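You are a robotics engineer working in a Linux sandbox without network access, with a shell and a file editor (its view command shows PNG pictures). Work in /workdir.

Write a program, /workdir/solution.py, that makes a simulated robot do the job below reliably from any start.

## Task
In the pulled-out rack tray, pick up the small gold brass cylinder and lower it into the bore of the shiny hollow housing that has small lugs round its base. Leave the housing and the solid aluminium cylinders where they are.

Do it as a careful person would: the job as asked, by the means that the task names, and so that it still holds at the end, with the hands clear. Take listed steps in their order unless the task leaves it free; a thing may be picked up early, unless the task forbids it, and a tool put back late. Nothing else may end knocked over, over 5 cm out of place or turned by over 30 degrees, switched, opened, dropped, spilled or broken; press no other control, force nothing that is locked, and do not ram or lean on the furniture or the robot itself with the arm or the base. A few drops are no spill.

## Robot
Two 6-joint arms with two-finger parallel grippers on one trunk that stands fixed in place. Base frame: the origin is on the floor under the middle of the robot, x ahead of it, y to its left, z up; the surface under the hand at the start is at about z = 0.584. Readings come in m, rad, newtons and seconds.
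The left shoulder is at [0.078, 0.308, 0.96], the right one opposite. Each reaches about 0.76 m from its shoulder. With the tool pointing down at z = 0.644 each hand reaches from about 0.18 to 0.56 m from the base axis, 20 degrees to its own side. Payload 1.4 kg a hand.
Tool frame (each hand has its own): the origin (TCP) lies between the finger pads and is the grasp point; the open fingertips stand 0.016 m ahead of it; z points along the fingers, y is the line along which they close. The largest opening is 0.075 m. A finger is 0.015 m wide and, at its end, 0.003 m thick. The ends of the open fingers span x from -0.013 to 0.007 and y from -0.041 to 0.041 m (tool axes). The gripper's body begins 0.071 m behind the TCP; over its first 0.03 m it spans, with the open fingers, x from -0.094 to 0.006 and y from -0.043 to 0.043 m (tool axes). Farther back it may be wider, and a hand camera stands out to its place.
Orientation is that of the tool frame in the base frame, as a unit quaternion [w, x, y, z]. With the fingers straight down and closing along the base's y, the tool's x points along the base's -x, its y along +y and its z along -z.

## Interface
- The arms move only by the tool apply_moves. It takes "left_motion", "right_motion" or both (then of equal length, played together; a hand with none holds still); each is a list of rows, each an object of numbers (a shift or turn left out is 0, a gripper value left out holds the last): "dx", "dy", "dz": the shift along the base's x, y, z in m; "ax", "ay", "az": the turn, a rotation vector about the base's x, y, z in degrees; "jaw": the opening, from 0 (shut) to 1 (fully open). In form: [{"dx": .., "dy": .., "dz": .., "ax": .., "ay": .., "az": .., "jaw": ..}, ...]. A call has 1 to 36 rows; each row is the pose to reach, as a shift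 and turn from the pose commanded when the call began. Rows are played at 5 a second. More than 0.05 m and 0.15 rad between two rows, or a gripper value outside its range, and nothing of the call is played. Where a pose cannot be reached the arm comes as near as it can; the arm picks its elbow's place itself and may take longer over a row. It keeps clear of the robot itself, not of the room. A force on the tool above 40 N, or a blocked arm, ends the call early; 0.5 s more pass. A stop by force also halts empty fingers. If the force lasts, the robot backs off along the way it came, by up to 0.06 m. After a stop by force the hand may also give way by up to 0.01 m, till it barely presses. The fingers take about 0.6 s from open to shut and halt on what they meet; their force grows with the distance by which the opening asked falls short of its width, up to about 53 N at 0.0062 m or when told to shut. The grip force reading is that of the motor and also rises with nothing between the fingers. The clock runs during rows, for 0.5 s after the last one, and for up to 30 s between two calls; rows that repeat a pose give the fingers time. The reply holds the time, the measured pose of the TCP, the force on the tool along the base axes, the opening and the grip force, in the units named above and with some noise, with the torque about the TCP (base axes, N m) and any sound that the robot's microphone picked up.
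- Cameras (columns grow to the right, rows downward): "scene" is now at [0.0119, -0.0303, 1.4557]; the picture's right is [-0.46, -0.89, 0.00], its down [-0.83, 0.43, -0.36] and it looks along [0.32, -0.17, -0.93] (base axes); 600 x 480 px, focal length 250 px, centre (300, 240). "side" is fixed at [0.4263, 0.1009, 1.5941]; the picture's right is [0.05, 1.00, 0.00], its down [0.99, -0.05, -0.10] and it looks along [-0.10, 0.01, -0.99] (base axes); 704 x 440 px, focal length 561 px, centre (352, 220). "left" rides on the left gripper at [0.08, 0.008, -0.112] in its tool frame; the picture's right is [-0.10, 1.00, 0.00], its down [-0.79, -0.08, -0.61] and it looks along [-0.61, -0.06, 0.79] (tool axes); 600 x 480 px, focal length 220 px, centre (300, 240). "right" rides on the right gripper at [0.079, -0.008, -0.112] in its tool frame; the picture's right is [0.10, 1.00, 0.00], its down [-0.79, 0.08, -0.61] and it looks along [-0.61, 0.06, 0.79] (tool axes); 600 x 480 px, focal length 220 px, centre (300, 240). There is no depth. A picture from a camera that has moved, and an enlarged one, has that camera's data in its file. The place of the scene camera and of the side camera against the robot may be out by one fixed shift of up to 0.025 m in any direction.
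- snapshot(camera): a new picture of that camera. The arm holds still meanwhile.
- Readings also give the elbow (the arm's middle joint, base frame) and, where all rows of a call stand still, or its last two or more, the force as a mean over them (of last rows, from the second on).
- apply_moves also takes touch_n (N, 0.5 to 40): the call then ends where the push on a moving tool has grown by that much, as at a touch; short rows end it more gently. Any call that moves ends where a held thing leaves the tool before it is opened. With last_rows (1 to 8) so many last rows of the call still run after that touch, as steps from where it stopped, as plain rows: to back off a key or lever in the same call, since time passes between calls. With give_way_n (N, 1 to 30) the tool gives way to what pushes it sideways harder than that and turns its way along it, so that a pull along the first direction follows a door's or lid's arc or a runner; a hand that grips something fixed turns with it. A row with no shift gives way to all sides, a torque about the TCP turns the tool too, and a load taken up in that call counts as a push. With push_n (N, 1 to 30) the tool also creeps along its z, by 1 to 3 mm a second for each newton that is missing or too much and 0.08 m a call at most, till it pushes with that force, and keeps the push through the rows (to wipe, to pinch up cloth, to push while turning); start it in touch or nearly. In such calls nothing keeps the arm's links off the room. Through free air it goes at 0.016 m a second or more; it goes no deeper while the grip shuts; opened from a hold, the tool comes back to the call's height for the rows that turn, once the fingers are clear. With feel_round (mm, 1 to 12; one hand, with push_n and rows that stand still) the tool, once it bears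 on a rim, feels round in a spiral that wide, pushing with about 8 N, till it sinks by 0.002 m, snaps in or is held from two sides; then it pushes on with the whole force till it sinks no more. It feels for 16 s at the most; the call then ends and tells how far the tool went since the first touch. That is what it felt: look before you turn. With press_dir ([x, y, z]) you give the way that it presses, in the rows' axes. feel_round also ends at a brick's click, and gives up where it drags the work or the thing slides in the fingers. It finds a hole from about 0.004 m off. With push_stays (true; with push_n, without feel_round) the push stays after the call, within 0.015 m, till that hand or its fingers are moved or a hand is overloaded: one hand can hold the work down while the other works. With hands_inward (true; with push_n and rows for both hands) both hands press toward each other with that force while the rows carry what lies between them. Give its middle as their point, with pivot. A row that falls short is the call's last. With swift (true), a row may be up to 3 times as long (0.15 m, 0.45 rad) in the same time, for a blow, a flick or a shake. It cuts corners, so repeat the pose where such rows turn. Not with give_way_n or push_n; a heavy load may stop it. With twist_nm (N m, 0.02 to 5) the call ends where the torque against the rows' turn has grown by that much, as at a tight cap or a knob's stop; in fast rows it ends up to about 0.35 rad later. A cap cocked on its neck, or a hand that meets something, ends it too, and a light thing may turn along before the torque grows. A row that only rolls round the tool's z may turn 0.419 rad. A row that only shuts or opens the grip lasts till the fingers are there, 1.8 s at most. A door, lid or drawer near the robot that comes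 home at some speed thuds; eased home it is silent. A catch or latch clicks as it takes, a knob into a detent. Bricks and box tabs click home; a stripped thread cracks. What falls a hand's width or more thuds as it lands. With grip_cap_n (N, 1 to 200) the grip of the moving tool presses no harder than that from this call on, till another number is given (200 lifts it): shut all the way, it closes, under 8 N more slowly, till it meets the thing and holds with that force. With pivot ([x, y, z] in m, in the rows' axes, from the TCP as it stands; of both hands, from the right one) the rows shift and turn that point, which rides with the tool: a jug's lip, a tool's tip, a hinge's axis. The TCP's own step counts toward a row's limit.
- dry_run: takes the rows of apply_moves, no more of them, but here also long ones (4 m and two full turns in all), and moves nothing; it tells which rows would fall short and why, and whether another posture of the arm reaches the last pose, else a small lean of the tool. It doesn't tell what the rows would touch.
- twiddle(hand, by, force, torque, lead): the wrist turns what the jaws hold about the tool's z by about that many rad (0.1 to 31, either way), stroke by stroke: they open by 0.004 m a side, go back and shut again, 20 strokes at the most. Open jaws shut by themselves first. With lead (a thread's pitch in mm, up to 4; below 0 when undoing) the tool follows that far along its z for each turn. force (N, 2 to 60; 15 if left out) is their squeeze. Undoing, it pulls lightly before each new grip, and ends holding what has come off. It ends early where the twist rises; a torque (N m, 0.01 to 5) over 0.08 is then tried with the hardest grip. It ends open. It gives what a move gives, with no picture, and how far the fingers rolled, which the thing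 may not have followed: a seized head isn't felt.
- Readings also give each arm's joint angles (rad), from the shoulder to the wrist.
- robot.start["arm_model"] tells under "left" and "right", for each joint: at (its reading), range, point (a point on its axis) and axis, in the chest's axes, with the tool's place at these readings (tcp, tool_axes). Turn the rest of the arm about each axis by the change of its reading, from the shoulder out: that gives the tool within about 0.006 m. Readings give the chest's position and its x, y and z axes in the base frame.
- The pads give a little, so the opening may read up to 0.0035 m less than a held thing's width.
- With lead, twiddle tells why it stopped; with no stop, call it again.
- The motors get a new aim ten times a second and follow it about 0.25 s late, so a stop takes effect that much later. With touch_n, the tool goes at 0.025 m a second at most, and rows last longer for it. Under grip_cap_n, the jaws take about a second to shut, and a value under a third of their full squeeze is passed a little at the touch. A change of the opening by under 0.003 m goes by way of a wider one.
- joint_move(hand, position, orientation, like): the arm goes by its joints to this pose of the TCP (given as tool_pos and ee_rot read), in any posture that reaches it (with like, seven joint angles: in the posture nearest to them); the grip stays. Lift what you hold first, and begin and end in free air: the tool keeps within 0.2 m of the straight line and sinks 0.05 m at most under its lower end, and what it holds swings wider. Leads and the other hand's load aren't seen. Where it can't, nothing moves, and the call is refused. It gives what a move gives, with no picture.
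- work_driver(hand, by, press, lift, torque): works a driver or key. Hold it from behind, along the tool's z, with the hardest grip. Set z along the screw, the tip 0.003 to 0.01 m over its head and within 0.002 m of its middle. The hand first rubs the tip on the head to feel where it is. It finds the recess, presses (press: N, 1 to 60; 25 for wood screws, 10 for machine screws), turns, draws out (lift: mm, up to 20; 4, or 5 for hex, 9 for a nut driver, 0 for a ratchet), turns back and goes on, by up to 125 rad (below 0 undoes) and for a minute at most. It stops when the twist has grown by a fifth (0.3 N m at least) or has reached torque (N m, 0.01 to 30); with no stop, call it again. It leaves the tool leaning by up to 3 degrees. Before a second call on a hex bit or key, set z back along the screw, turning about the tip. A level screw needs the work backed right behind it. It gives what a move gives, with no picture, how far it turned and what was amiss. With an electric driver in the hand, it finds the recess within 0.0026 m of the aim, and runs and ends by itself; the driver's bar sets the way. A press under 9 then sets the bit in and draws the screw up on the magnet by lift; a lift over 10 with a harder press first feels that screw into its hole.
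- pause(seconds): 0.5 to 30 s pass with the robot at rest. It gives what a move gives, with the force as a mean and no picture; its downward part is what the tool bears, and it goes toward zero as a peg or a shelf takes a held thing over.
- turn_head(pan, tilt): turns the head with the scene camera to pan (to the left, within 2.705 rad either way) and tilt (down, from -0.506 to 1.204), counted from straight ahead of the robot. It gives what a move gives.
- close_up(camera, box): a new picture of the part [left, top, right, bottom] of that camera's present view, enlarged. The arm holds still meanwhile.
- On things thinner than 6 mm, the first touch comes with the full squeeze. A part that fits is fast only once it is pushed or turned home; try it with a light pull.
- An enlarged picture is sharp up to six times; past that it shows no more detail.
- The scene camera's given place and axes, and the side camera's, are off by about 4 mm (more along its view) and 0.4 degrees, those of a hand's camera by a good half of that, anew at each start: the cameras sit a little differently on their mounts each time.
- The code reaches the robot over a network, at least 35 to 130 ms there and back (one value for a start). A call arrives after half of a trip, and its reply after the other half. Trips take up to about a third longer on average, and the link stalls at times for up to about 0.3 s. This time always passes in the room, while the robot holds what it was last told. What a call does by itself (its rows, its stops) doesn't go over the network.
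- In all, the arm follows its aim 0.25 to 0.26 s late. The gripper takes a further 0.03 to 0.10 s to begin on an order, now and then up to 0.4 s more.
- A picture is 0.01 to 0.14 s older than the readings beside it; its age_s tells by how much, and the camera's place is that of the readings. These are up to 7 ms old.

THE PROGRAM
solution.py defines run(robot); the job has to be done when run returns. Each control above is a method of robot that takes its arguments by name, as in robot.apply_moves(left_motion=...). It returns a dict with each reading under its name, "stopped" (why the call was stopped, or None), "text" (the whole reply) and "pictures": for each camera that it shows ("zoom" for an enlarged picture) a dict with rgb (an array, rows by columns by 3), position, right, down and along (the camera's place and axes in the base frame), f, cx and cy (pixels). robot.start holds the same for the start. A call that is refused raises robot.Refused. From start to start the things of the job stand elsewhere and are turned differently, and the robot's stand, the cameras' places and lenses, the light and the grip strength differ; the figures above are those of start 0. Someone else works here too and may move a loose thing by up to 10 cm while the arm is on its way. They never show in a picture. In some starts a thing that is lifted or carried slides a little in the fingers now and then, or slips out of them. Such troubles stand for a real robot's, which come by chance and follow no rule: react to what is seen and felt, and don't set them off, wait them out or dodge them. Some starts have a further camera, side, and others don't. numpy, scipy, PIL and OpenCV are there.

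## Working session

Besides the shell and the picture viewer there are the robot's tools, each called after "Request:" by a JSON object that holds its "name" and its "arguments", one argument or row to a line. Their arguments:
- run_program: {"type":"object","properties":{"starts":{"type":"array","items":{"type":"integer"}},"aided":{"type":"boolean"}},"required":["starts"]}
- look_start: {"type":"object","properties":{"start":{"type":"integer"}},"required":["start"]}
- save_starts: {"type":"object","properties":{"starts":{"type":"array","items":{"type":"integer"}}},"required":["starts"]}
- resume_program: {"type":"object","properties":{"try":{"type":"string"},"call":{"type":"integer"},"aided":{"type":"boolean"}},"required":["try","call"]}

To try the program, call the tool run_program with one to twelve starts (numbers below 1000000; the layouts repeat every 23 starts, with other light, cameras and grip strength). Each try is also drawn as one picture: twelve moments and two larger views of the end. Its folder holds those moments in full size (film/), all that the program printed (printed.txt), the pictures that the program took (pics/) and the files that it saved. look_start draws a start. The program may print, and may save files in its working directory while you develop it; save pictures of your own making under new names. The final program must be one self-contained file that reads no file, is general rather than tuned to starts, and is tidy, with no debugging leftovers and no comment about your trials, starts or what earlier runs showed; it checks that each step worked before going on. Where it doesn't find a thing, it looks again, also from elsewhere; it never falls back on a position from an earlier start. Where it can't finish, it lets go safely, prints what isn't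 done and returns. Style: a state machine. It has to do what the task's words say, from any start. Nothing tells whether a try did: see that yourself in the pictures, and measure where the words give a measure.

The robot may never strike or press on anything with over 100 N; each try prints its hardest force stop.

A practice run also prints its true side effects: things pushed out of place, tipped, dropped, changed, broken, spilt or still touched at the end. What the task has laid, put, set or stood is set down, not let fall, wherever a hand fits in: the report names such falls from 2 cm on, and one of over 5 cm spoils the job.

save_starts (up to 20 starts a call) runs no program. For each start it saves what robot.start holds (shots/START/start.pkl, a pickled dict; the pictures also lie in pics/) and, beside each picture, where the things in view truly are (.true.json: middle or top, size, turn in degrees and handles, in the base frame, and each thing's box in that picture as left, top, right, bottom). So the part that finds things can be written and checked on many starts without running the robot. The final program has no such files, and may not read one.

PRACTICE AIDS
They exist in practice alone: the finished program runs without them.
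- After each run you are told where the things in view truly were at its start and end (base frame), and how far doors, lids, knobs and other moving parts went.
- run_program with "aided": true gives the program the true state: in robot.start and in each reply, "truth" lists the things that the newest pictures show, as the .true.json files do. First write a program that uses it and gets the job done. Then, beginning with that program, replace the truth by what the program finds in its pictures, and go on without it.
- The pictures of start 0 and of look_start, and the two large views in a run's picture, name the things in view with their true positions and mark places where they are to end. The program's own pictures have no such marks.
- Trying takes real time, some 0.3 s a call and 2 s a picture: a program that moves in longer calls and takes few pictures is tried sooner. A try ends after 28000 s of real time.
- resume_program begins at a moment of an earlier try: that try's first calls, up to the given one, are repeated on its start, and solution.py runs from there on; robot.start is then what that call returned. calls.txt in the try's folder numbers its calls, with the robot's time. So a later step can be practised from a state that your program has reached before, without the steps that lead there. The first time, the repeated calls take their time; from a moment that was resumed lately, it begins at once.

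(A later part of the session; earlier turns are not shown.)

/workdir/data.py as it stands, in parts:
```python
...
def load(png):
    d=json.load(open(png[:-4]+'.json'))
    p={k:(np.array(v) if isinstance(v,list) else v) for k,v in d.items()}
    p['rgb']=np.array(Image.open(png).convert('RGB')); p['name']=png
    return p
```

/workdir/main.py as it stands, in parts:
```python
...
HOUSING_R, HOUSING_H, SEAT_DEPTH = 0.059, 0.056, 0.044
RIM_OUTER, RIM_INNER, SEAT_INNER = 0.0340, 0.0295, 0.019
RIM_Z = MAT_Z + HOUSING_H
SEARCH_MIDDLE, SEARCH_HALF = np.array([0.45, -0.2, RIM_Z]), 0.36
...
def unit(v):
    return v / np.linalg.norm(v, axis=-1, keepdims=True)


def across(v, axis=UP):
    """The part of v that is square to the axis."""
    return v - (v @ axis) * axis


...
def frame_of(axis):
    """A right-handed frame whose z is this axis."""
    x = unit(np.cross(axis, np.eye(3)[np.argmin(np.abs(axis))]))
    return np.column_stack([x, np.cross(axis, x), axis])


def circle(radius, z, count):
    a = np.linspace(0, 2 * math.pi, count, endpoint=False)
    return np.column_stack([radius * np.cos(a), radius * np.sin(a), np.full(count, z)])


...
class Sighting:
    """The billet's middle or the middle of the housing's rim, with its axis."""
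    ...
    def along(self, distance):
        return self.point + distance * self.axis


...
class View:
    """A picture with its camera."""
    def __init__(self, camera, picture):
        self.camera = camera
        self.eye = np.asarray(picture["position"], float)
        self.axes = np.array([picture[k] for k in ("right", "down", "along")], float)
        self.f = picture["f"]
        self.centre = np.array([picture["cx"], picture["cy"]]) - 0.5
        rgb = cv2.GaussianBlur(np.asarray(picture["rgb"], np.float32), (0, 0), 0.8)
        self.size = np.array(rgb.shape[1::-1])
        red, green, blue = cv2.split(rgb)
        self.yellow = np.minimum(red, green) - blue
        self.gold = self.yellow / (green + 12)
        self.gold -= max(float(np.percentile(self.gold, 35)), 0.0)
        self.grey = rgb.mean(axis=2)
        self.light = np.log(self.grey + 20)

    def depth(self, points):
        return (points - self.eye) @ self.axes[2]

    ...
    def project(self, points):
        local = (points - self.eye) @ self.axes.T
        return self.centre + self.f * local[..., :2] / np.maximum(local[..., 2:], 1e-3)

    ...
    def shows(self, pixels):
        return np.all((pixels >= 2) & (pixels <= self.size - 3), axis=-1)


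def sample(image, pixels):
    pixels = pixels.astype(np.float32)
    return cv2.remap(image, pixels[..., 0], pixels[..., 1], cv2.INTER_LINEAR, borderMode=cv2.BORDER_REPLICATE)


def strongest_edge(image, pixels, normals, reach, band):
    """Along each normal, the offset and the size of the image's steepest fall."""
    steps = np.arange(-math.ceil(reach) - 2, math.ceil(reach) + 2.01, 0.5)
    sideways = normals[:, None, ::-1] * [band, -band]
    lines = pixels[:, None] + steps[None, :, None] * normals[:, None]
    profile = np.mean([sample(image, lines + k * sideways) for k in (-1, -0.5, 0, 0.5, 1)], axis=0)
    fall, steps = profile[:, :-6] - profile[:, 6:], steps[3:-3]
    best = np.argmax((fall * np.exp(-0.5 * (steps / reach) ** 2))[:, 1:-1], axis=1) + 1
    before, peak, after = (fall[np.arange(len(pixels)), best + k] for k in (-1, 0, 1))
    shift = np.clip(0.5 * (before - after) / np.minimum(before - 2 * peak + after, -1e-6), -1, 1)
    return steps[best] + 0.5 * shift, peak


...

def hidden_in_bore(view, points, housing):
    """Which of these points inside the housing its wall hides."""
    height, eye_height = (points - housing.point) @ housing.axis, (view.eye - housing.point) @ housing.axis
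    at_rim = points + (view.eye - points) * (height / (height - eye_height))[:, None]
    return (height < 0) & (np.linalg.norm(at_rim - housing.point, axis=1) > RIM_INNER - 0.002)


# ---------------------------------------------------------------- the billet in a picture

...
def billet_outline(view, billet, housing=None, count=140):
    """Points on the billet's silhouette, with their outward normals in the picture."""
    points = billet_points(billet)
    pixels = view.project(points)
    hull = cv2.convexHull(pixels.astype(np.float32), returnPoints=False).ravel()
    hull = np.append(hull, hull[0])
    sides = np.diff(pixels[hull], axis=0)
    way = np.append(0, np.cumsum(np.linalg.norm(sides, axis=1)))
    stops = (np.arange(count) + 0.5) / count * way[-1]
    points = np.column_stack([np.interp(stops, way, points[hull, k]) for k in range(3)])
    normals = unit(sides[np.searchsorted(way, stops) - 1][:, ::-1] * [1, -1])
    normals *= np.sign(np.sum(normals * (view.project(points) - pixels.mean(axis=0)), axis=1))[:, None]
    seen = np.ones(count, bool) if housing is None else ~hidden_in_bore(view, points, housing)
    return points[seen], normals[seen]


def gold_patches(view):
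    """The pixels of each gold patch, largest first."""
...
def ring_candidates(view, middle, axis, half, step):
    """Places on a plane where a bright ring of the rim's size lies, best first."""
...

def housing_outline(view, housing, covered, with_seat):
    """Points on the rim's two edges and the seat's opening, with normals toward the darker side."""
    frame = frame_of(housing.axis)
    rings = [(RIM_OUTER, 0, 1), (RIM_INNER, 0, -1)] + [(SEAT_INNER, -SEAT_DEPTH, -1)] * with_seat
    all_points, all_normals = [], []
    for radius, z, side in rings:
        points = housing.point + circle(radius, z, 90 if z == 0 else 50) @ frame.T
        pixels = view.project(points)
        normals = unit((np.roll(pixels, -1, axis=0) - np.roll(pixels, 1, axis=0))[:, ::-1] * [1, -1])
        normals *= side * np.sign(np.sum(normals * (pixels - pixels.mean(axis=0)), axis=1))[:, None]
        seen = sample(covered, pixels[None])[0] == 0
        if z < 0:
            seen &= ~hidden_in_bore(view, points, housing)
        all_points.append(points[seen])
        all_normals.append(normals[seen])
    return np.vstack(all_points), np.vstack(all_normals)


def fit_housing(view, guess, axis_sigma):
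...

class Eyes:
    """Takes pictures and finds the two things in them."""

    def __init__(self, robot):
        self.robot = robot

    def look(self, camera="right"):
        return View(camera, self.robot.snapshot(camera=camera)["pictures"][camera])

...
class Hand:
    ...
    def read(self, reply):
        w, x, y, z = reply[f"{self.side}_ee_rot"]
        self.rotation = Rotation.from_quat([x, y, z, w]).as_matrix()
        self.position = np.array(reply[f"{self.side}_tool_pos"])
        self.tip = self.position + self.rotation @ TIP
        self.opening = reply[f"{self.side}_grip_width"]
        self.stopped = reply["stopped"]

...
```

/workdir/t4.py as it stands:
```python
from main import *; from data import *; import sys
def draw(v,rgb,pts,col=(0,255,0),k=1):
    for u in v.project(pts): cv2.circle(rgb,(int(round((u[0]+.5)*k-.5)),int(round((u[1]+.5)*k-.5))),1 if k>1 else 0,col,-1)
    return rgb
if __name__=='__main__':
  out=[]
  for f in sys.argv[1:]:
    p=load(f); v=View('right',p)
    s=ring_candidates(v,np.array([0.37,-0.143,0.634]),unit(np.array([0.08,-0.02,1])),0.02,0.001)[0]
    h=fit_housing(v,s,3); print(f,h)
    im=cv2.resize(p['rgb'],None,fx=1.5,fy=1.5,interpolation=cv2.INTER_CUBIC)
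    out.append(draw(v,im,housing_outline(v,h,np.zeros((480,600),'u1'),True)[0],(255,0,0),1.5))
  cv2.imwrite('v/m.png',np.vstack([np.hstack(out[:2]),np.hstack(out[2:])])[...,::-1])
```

View /workdir/v/m.png

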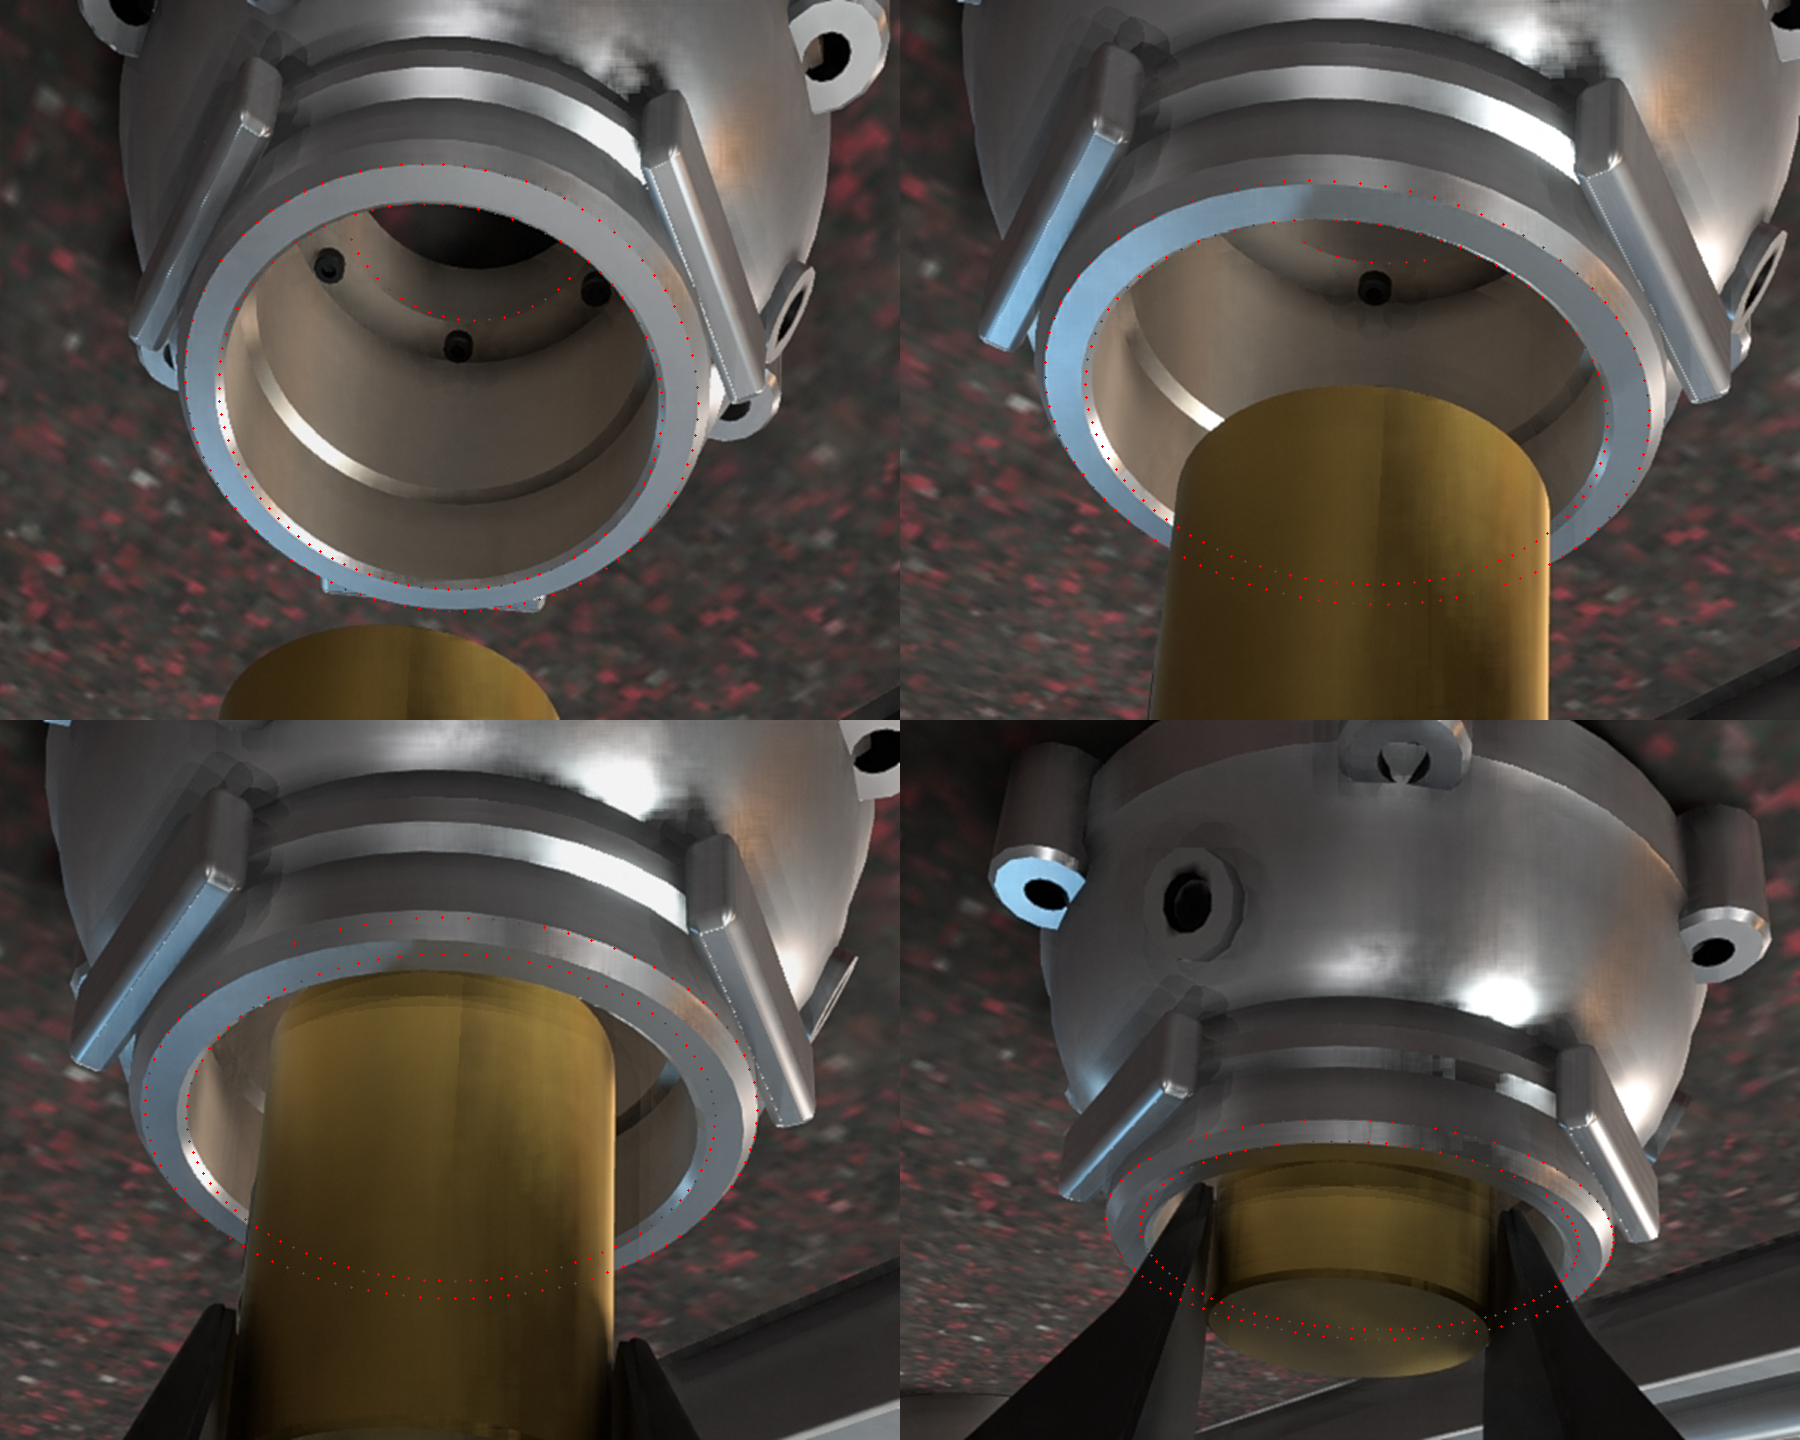

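```bash
cd /workdir; cat > t5.py <<'EOF'
from main import *; from data import *
from scipy.ndimage import maximum_filter
def grads(p,s=1.2):
    L=np.log(cv2.GaussianBlur(p['rgb'].astype('f4'),(0,0),s)+20)
    return cv2.Sobel(L,-1,1,0)/8, cv2.Sobel(L,-1,0,1)/8
items=[('runs/008_start0/pics/046_zoom.png',[0.37,-0.143,0.634],[0.08,-0.02,1]),('runs/003_start0/pics/013_zoom.png',[0.372,-0.145,0.64],[0.06,0.02,1]),('runs/003_start0/pics/003_zoom.png',[0.366,-0.148,0.64],[0.06,0.02,1]),('runs/007_start0/pics/025_zoom.png',[0.366,-0.142,0.635],[0.08,-0.02,1]),('runs/005_start1/pics/023_zoom.png',[0.241,-0.099,0.64],[-0.06,0.02,1]),('runs/008_start0/pics/127_zoom.png',[0.367,-0.144,0.633],[0.1,-0.02,1])]
rs=np.arange(16,54,0.25)*1e-3; zs=np.arange(-58,3,0.25)*1e-3
tot=np.zeros((len(zs),len(rs))); cnt=tot.copy()
for f,c,ax in items:
    p=load(f); v=View('right',p)
    s=ring_candidates(v,np.array(c),unit(np.array(ax,float)),0.02,0.001)[0]
    h=fit_housing(v,s,3); print(f,h)
    gx,gy=grads(p); fr=frame_of(h.axis); ring=circle(1,0,180)@fr.T
    toward=ring@unit(across(v.eye-h.point,h.axis))
    for i,z in enumerate(zs):
        P=h.point+z*h.axis+rs[:,None,None]*ring[None]
        px=v.project(P); n=unit((np.roll(px,-1,1)-np.roll(px,1,1))[...,::-1]*[1,-1])
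        e=np.linalg.norm(sample(gx,px)*n[...,:1]+sample(gy,px)*n[...,1:],axis=-1)
        t=np.linalg.norm(sample(gx,px)*n[...,1:]-sample(gy,px)*n[...,:1],axis=-1)
        e=np.clip((e-2*t)/0.06,0,1)
        vis=v.shows(px)&(sample(v.gold,px)<0.19)
        inner=~hidden_in_bore(v,P.reshape(-1,3),h).reshape(P.shape[:2])
        hgt=(P-h.point)@h.axis; eh=(v.eye-h.point)@h.axis
        at=P+(v.eye-P)*(hgt/(hgt-eh))[...,None]; inner=np.linalg.norm(at-h.point,axis=-1)<RIM_INNER+0.0003
        vis&=np.where(rs[:,None]<0.031,inner&((toward[None]<0.1)|(z>-0.0003)),toward[None]>0.1)
        tot[i]+=(e*vis).sum(1); cnt[i]+=vis.sum(1)
S=tot/(cnt+30)
pk=np.argwhere((S==maximum_filter(S,7))&(S>0.25))
for i,j in pk: print(round(rs[j]*1e3,2),round(zs[i]*1e3,2),round(S[i,j],2))
cv2.imwrite('v/m.png',cv2.resize(cv2.applyColorMap(np.clip(S[::-1]*300,0,255).astype('u1'),cv2.COLORMAP_JET),None,fx=4,fy=4,interpolation=cv2.INTER_NEAREST))
EOF
python3 t5.py
```

```text
runs/008_start0/pics/046_zoom.png Sighting(point=array([ 0.36840223, -0.14309597,  0.63228577]), axis=array([ 0.08178813, -0.02945799,  0.9962143 ]), support=0.7323232323232324)
runs/003_start0/pics/013_zoom.png Sighting(point=array([ 0.37161839, -0.14555459,  0.64139515]), axis=array([0.05769552, 0.02633807, 0.99798674]), support=0.7641509433962265)
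runs/003_start0/pics/003_zoom.png Sighting(point=array([ 0.36518796, -0.14868482,  0.64170984]), axis=array([0.05650452, 0.03468029, 0.99779984]), support=0.8873873873873874)
runs/007_start0/pics/025_zoom.png Sighting(point=array([ 0.36599066, -0.14239613,  0.63486498]), axis=array([ 0.07048483, -0.02310383,  0.99724526]), support=0.7474747474747475)
runs/005_start1/pics/023_zoom.png Sighting(point=array([ 0.2414834 , -0.09881867,  0.63930078]), axis=array([-0.07531322,  0.01054968,  0.99710412]), support=0.8737864077669902)
runs/008_start0/pics/127_zoom.png Sighting(point=array([ 0.36726034, -0.14410923,  0.63278065]), axis=array([ 0.10325776, -0.01904497,  0.99447228]), support=0.7986111111111112)
49.75 -57.25 0.44
19.75 -56.75 0.86
50.5 -53.5 0.52
50.5 -50.0 0.55
23.25 -49.0 0.25
34.25 -46.5 0.25
47.5 -44.25 0.25
26.75 -44.0 0.69
19.25 -43.75 0.55
32.5 -43.5 0.28
34.75 -43.5 0.27
50.25 -42.0 0.54
36.5 -41.25 0.26
34.75 -41.0 0.28
47.5 -40.75 0.26
32.75 -40.5 0.3
33.5 -38.25 0.3
31.0 -36.5 0.25
35.25 -36.5 0.31
33.75 -36.25 0.3
49.0 -35.0 0.33
35.0 -33.5 0.33
17.5 -32.75 0.33
49.0 -32.75 0.34
35.25 -32.5 0.33
36.25 -32.0 0.34
34.25 -30.0 0.3
31.25 -29.75 0.34
17.25 -29.5 0.33
36.5 -29.25 0.37
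48.75 -28.75 0.32
16.75 -28.5 0.33
31.0 -27.75 0.37
36.75 -27.75 0.36
32.25 -25.5 0.41
49.25 -24.5 0.27
37.25 -23.75 0.37
30.0 -22.75 0.46
49.75 -22.0 0.26
37.5 -21.5 0.37
34.5 -21.25 0.47
26.75 -17.25 0.73
33.5 -17.25 0.48
37.0 -17.0 0.54
29.0 -16.25 0.73
37.5 -15.75 0.53
37.5 -14.0 0.55
25.75 -11.5 0.5
38.0 -10.25 0.58
35.0 -9.75 0.68
33.75 -4.75 0.58
39.25 -2.75 0.47
35.25 -2.5 0.68
40.0 -1.75 0.46
28.75 -1.25 0.9
33.75 -0.5 0.88
29.75 0.0 0.89
40.0 2.75 0.37
42.5 2.75 0.3
```

View /workdir/v/m.png

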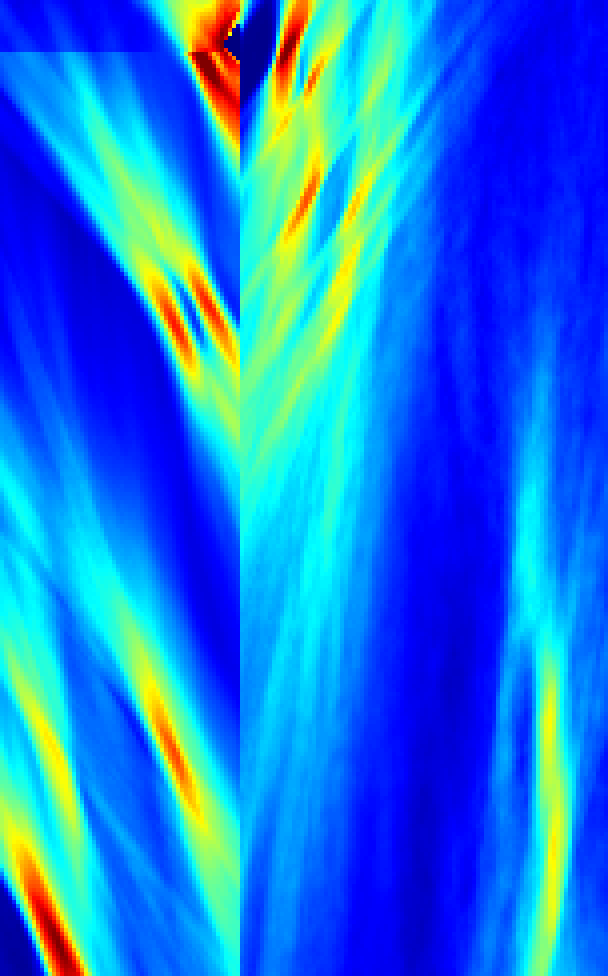

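```bash
cd /workdir; python3 - <<'EOF'
import re
s=open('main.py').read()
a=s.index('def housing_outline'); b=s.index('class Eyes')
new='''def passes_at(view, points, housing, z):
    """How far from the housing's axis the sight line to each point crosses the level z."""
    height, eye_height = (points - housing.point) @ housing.axis, (view.eye - housing.point) @ housing.axis
    crossing = points + (view.eye - points) * ((z - height) / (eye_height - height))[:, None]
    return np.linalg.norm(crossing - housing.along(z), axis=1)


def housing_outline(view, housing):
    """Points on the housing's visible round edges, with their normals in the picture."""
    frame = frame_of(housing.axis)
    all_points, all_normals = [], []
    for profile, side in ((BORE_PROFILE, -1), (OUTER_PROFILE, 1)):
        for k, (radius, z) in enumerate(profile):
            points = housing.point + circle(radius, z, 90) @ frame.T
            pixels = view.project(points)
            seen = view.shows(pixels)
            for upper_radius, upper_z in profile[:k]:
                seen &= side * (passes_at(view, points, housing, upper_z) - upper_radius) > 0.0003
            normals = unit((np.roll(pixels, -1, axis=0) - np.roll(pixels, 1, axis=0))[:, ::-1] * [1, -1])
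            all_points.append(points[seen])
            all_normals.append(normals[seen])
    return np.vstack(all_points), np.vstack(all_normals)


def fit_housing(view, guess, axis_sigma):
    """Searches round the guess for the pose that lays the most of the housing's edges on edges.

    The metal mirrors the room, so an edge may go either way in brightness or only in colour.
    """
    covered = np.zeros(view.light.shape, np.uint8)
    for patch in gold_patches(view)[:1]:
        cv2.fillConvexPoly(covered, cv2.convexHull(patch.astype(np.int32)), 1)
    colour = np.log(view.rgb + 20)
    draws = np.random.default_rng(0).standard_normal((8000, 5))
    housing, support = guess, 0.0
    for spread in (1.0, 0.3):
        points, normals = housing_outline(view, housing)
        free = sample(covered, view.project(points)[None])[0] == 0 if len(points) else []
        if np.sum(free) < 120:
            return Sighting(guess.point, guess.axis)
        points, normals = points[free], normals[free]
        pixels, scale = view.project(points), view.scale(housing.point)

        reach = math.ceil(0.008 * scale)
        profile = edge_profiles(colour, pixels, normals, np.arange(-reach - 1, reach + 1.01, 0.5), 0.001 * scale)
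        edges = np.linalg.norm(profile[:, 4:] - profile[:, :-4], axis=2)
        edges = edges / (edges + 0.08) - 0.25
        edges[:, [0, -1]] = 0

        # Five ways to move: across and along the sight line, and two tilts.
        shifts = (frame_of(unit(housing.point - view.eye)) * [0.0012, 0.0012, 0.025 * view.depth(housing.point)]).T
        tilts = frame_of(housing.axis).T[:2] * math.radians(axis_sigma)
        motions = [np.broadcast_to(shift, points.shape) for shift in shifts]
        motions += [np.cross(tilt, points - housing.point) for tilt in tilts]
        slides = np.array([np.sum((view.project(points + 0.1 * m) - pixels) * normals, axis=1) * 10 for m in motions])

        def edge_share(x):
            columns = np.clip(np.rint(2 * (x @ slides + reach)).astype(int), 0, edges.shape[1] - 1)
            return edges[np.arange(len(points)), columns].mean(axis=1)

        def merit(x):
            tilt = (housing.axis + np.cross(x[:, 3:] @ tilts, housing.axis) - guess.axis) / math.radians(axis_sigma)
            return edge_share(x) - 0.003 * np.sum(tilt ** 2, axis=1)

        tried = spread * draws
        for step in (0.2, 0.1, 0.05, 0.025):
            best = tried[np.argsort(-merit(tried))[:20]]
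            tried = np.vstack([best, np.repeat(best, 60, axis=0) + step * np.roll(draws, len(tried), axis=1)[:1200]])
        x = tried[np.argmax(merit(tried))]
        support = float(edge_share(x[None])[0]) + 0.25
        housing = Sighting(housing.point + x[:3] @ shifts, Rotation.from_rotvec(x[3:] @ tilts).apply(housing.axis))
    return Sighting(housing.point, housing.axis, support)


'''
s=s[:a]+new+s[b:]
a=s.index('def hidden_in_bore'); b=s.index('# ---------------------------------------------------------------- the billet in a picture')
s=s[:a]+s[b:]
s=s.replace("~hidden_in_bore(view, points, housing)","((points - housing.point) @ housing.axis > 0) | (passes_at(view, points, housing, 0) < RIM_INNER - 0.002)")
s=s.replace('''def strongest_edge(''','''def edge_profiles(image, pixels, normals, steps, band):
    """The image at these steps along each normal, averaged over a band to either side."""
    sideways = normals[:, None, ::-1] * [band, -band]
    lines = pixels[:, None] + steps[None, :, None] * normals[:, None]
    return np.mean([sample(image, lines + k * sideways) for k in (-1, -0.5, 0, 0.5, 1)], axis=0)


def strongest_edge(''')
s=s.replace('''    sideways = normals[:, None, ::-1] * [band, -band]
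    lines = pixels[:, None] + steps[None, :, None] * normals[:, None]
    profile = np.mean([sample(image, lines + k * sideways) for k in (-1, -0.5, 0, 0.5, 1)], axis=0)
''','''    profile = edge_profiles(image, pixels, normals, steps, band)
''')
s=s.replace('''RIM_OUTER, RIM_INNER, SEAT_INNER = 0.0340, 0.0295, 0.019
''','''RIM_OUTER, RIM_INNER = 0.0340, 0.0296
# The housing's round edges as (radius, height over the rim), from the rim down.
BORE_PROFILE = [(RIM_INNER, 0), (0.0287, -0.0012), (0.0288, -0.0162), (0.0267, -0.0172),
                (0.0267, -SEAT_DEPTH), (0.0193, -SEAT_DEPTH), (0.0195, -HOUSING_H)]
OUTER_PROFILE = [(RIM_OUTER, 0), (0.0353, -0.0022), (0.0352, -0.0098), (0.0377, -0.0105),
                 (0.0375, -0.0150), (0.0503, -0.0420)]
''')
s=s.replace('''        rgb = cv2.GaussianBlur(np.asarray(picture["rgb"], np.float32), (0, 0), 0.8)
        self.size = np.array(rgb.shape[1::-1])
        red, green, blue = cv2.split(rgb)
''','''        self.rgb = cv2.GaussianBlur(np.asarray(picture["rgb"], np.float32), (0, 0), 0.8)
        self.size = np.array(self.rgb.shape[1::-1])
        red, green, blue = cv2.split(self.rgb)
''').replace('''        self.grey = rgb.mean(axis=2)
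        self.light = np.log(self.grey + 20)''','''        self.light = np.log(self.rgb.mean(axis=2) + 20)''')
open('main.py','w').write(s)
EOF
cat > t6.py <<'EOF'
import main
from main import *; from data import *; import time
from t4 import draw
items=[(f'runs/008_start0/pics/{n:03d}_zoom.png',[0.37,-0.143,0.634],[0.06,0,1]) for n in (4,46,50,55,60,65,71,76,80,85,97,103,108,113,119,127)]+[('runs/003_start0/pics/013_zoom.png',[0.372,-0.145,0.64],[0,0,1]),('runs/003_start0/pics/003_zoom.png',[0.366,-0.148,0.64],[0,0,1]),('runs/003_start0/pics/006_zoom.png',[0.37,-0.14,0.645],[0,0,1]),('runs/003_start0/pics/010_zoom.png',[0.372,-0.138,0.645],[0,0,1]),('runs/007_start0/pics/025_zoom.png',[0.366,-0.142,0.635],[0.0,0,1])]+[(f'runs/005_start1/pics/{n:03d}_zoom.png',[0.241,-0.099,0.64],[0,0,1]) for n in (23,28,31)]
if __name__=='__main__':
  out=[];fits=[]
  for f,c,ax in items:
    p=load(f); v=View('right',p); t=time.time()
    s=ring_candidates(v,np.array(c),unit(np.array(ax,float)),0.02,0.001)
    if not s: print(f,'no ring'); continue
    h=fit_housing(v,s[0],4); print(f,round(s[0].support,2),np.round(h.point*1e3,1),np.round(h.axis[:2]*57.3,1),round(h.support,2),round(time.time()-t,2))
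    fits.append((f,h))
    out.append(draw(v,p['rgb'].copy(),housing_outline(v,h)[0],(255,0,0)))
  pickle.dump(fits,open('fits.pkl','wb'))
  out=[out[i] for i in (1,2,13,14,18,22)]
  cv2.imwrite('v/m.png',np.vstack([np.hstack(out[:3]),np.hstack(out[3:])])[...,::-1])
EOF
python3 t6.py
```

```text
runs/008_start0/pics/004_zoom.png 0.96 [ 365.9 -148.3  637.3] [4.2 0.2] 0.76 0.63
runs/008_start0/pics/046_zoom.png 0.86 [ 368.3 -143.3  632.7] [ 4.6 -1.4] 0.71 0.5
runs/008_start0/pics/050_zoom.png 0.65 [ 371.8 -144.6  631.6] [ 4.7 -1.6] 0.65 0.46
runs/008_start0/pics/055_zoom.png 0.71 [ 370.1 -144.4  632.3] [ 4.7 -1.5] 0.68 0.46
runs/008_start0/pics/060_zoom.png 0.58 [ 364.4 -125.2  632.9] [ 1. -0.] 0.64 0.69
runs/008_start0/pics/065_zoom.png 0.85 [ 367.3 -144.3  632.7] [ 4.6 -1.2] 0.71 0.45
runs/008_start0/pics/071_zoom.png 0.66 [ 371.4 -144.3  631.3] [ 5.  -1.5] 0.65 0.43
runs/008_start0/pics/076_zoom.png 0.65 [ 371.1 -144.6  632.7] [ 4.9 -1.3] 0.64 0.44
runs/008_start0/pics/080_zoom.png 0.62 [ 373.4 -144.5  632.4] [ 4.8 -1.4] 0.63 0.44
runs/008_start0/pics/085_zoom.png 0.62 [ 372.9 -143.1  632.1] [ 4.9 -1.4] 0.63 0.32
runs/008_start0/pics/097_zoom.png 0.7 [ 369.  -142.7  632.3] [ 4.8 -1.3] 0.66 0.48
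runs/008_start0/pics/103_zoom.png 0.65 [ 371.3 -143.1  632.8] [ 5.1 -1.5] 0.64 0.4
runs/008_start0/pics/108_zoom.png 0.64 [ 370.9 -143.1  632.8] [ 5.  -1.4] 0.65 0.5
runs/008_start0/pics/113_zoom.png 0.61 [ 372.9 -143.7  632.5] [ 5.2 -1.5] 0.64 0.32
runs/008_start0/pics/119_zoom.png 0.38 [ 375.1 -144.4  631.5] [ 5.4 -1.1] 0.55 0.28
runs/008_start0/pics/127_zoom.png 0.83 [ 367.4 -144.2  632.9] [ 5.4 -0.8] 0.68 0.38
runs/003_start0/pics/013_zoom.png 0.84 [ 371.5 -145.6  641.7] [3.6 1.2] 0.77 0.54
runs/003_start0/pics/003_zoom.png 0.92 [ 365.  -148.7  641.8] [3.7 1.3] 0.79 0.58
runs/003_start0/pics/006_zoom.png 0.86 [ 369.9 -139.6  647.4] [4.1 1.1] 0.77 0.69
runs/003_start0/pics/010_zoom.png 0.95 [ 372.6 -137.9  645.6] [3.9 0.8] 0.79 0.71
runs/007_start0/pics/025_zoom.png 0.81 [ 365.6 -142.5  635.8] [ 4.3 -0.8] 0.76 0.47
runs/005_start1/pics/023_zoom.png 0.95 [241.5 -98.7 639. ] [-4.3  0.3] 0.75 0.46
runs/005_start1/pics/028_zoom.png 0.72 [239.3 -97.  638.5] [-4.2  0.4] 0.7 0.42
runs/005_start1/pics/031_zoom.png 0.64 [238.  -97.4 638.3] [-3.8  0.5] 0.71 0.38
```

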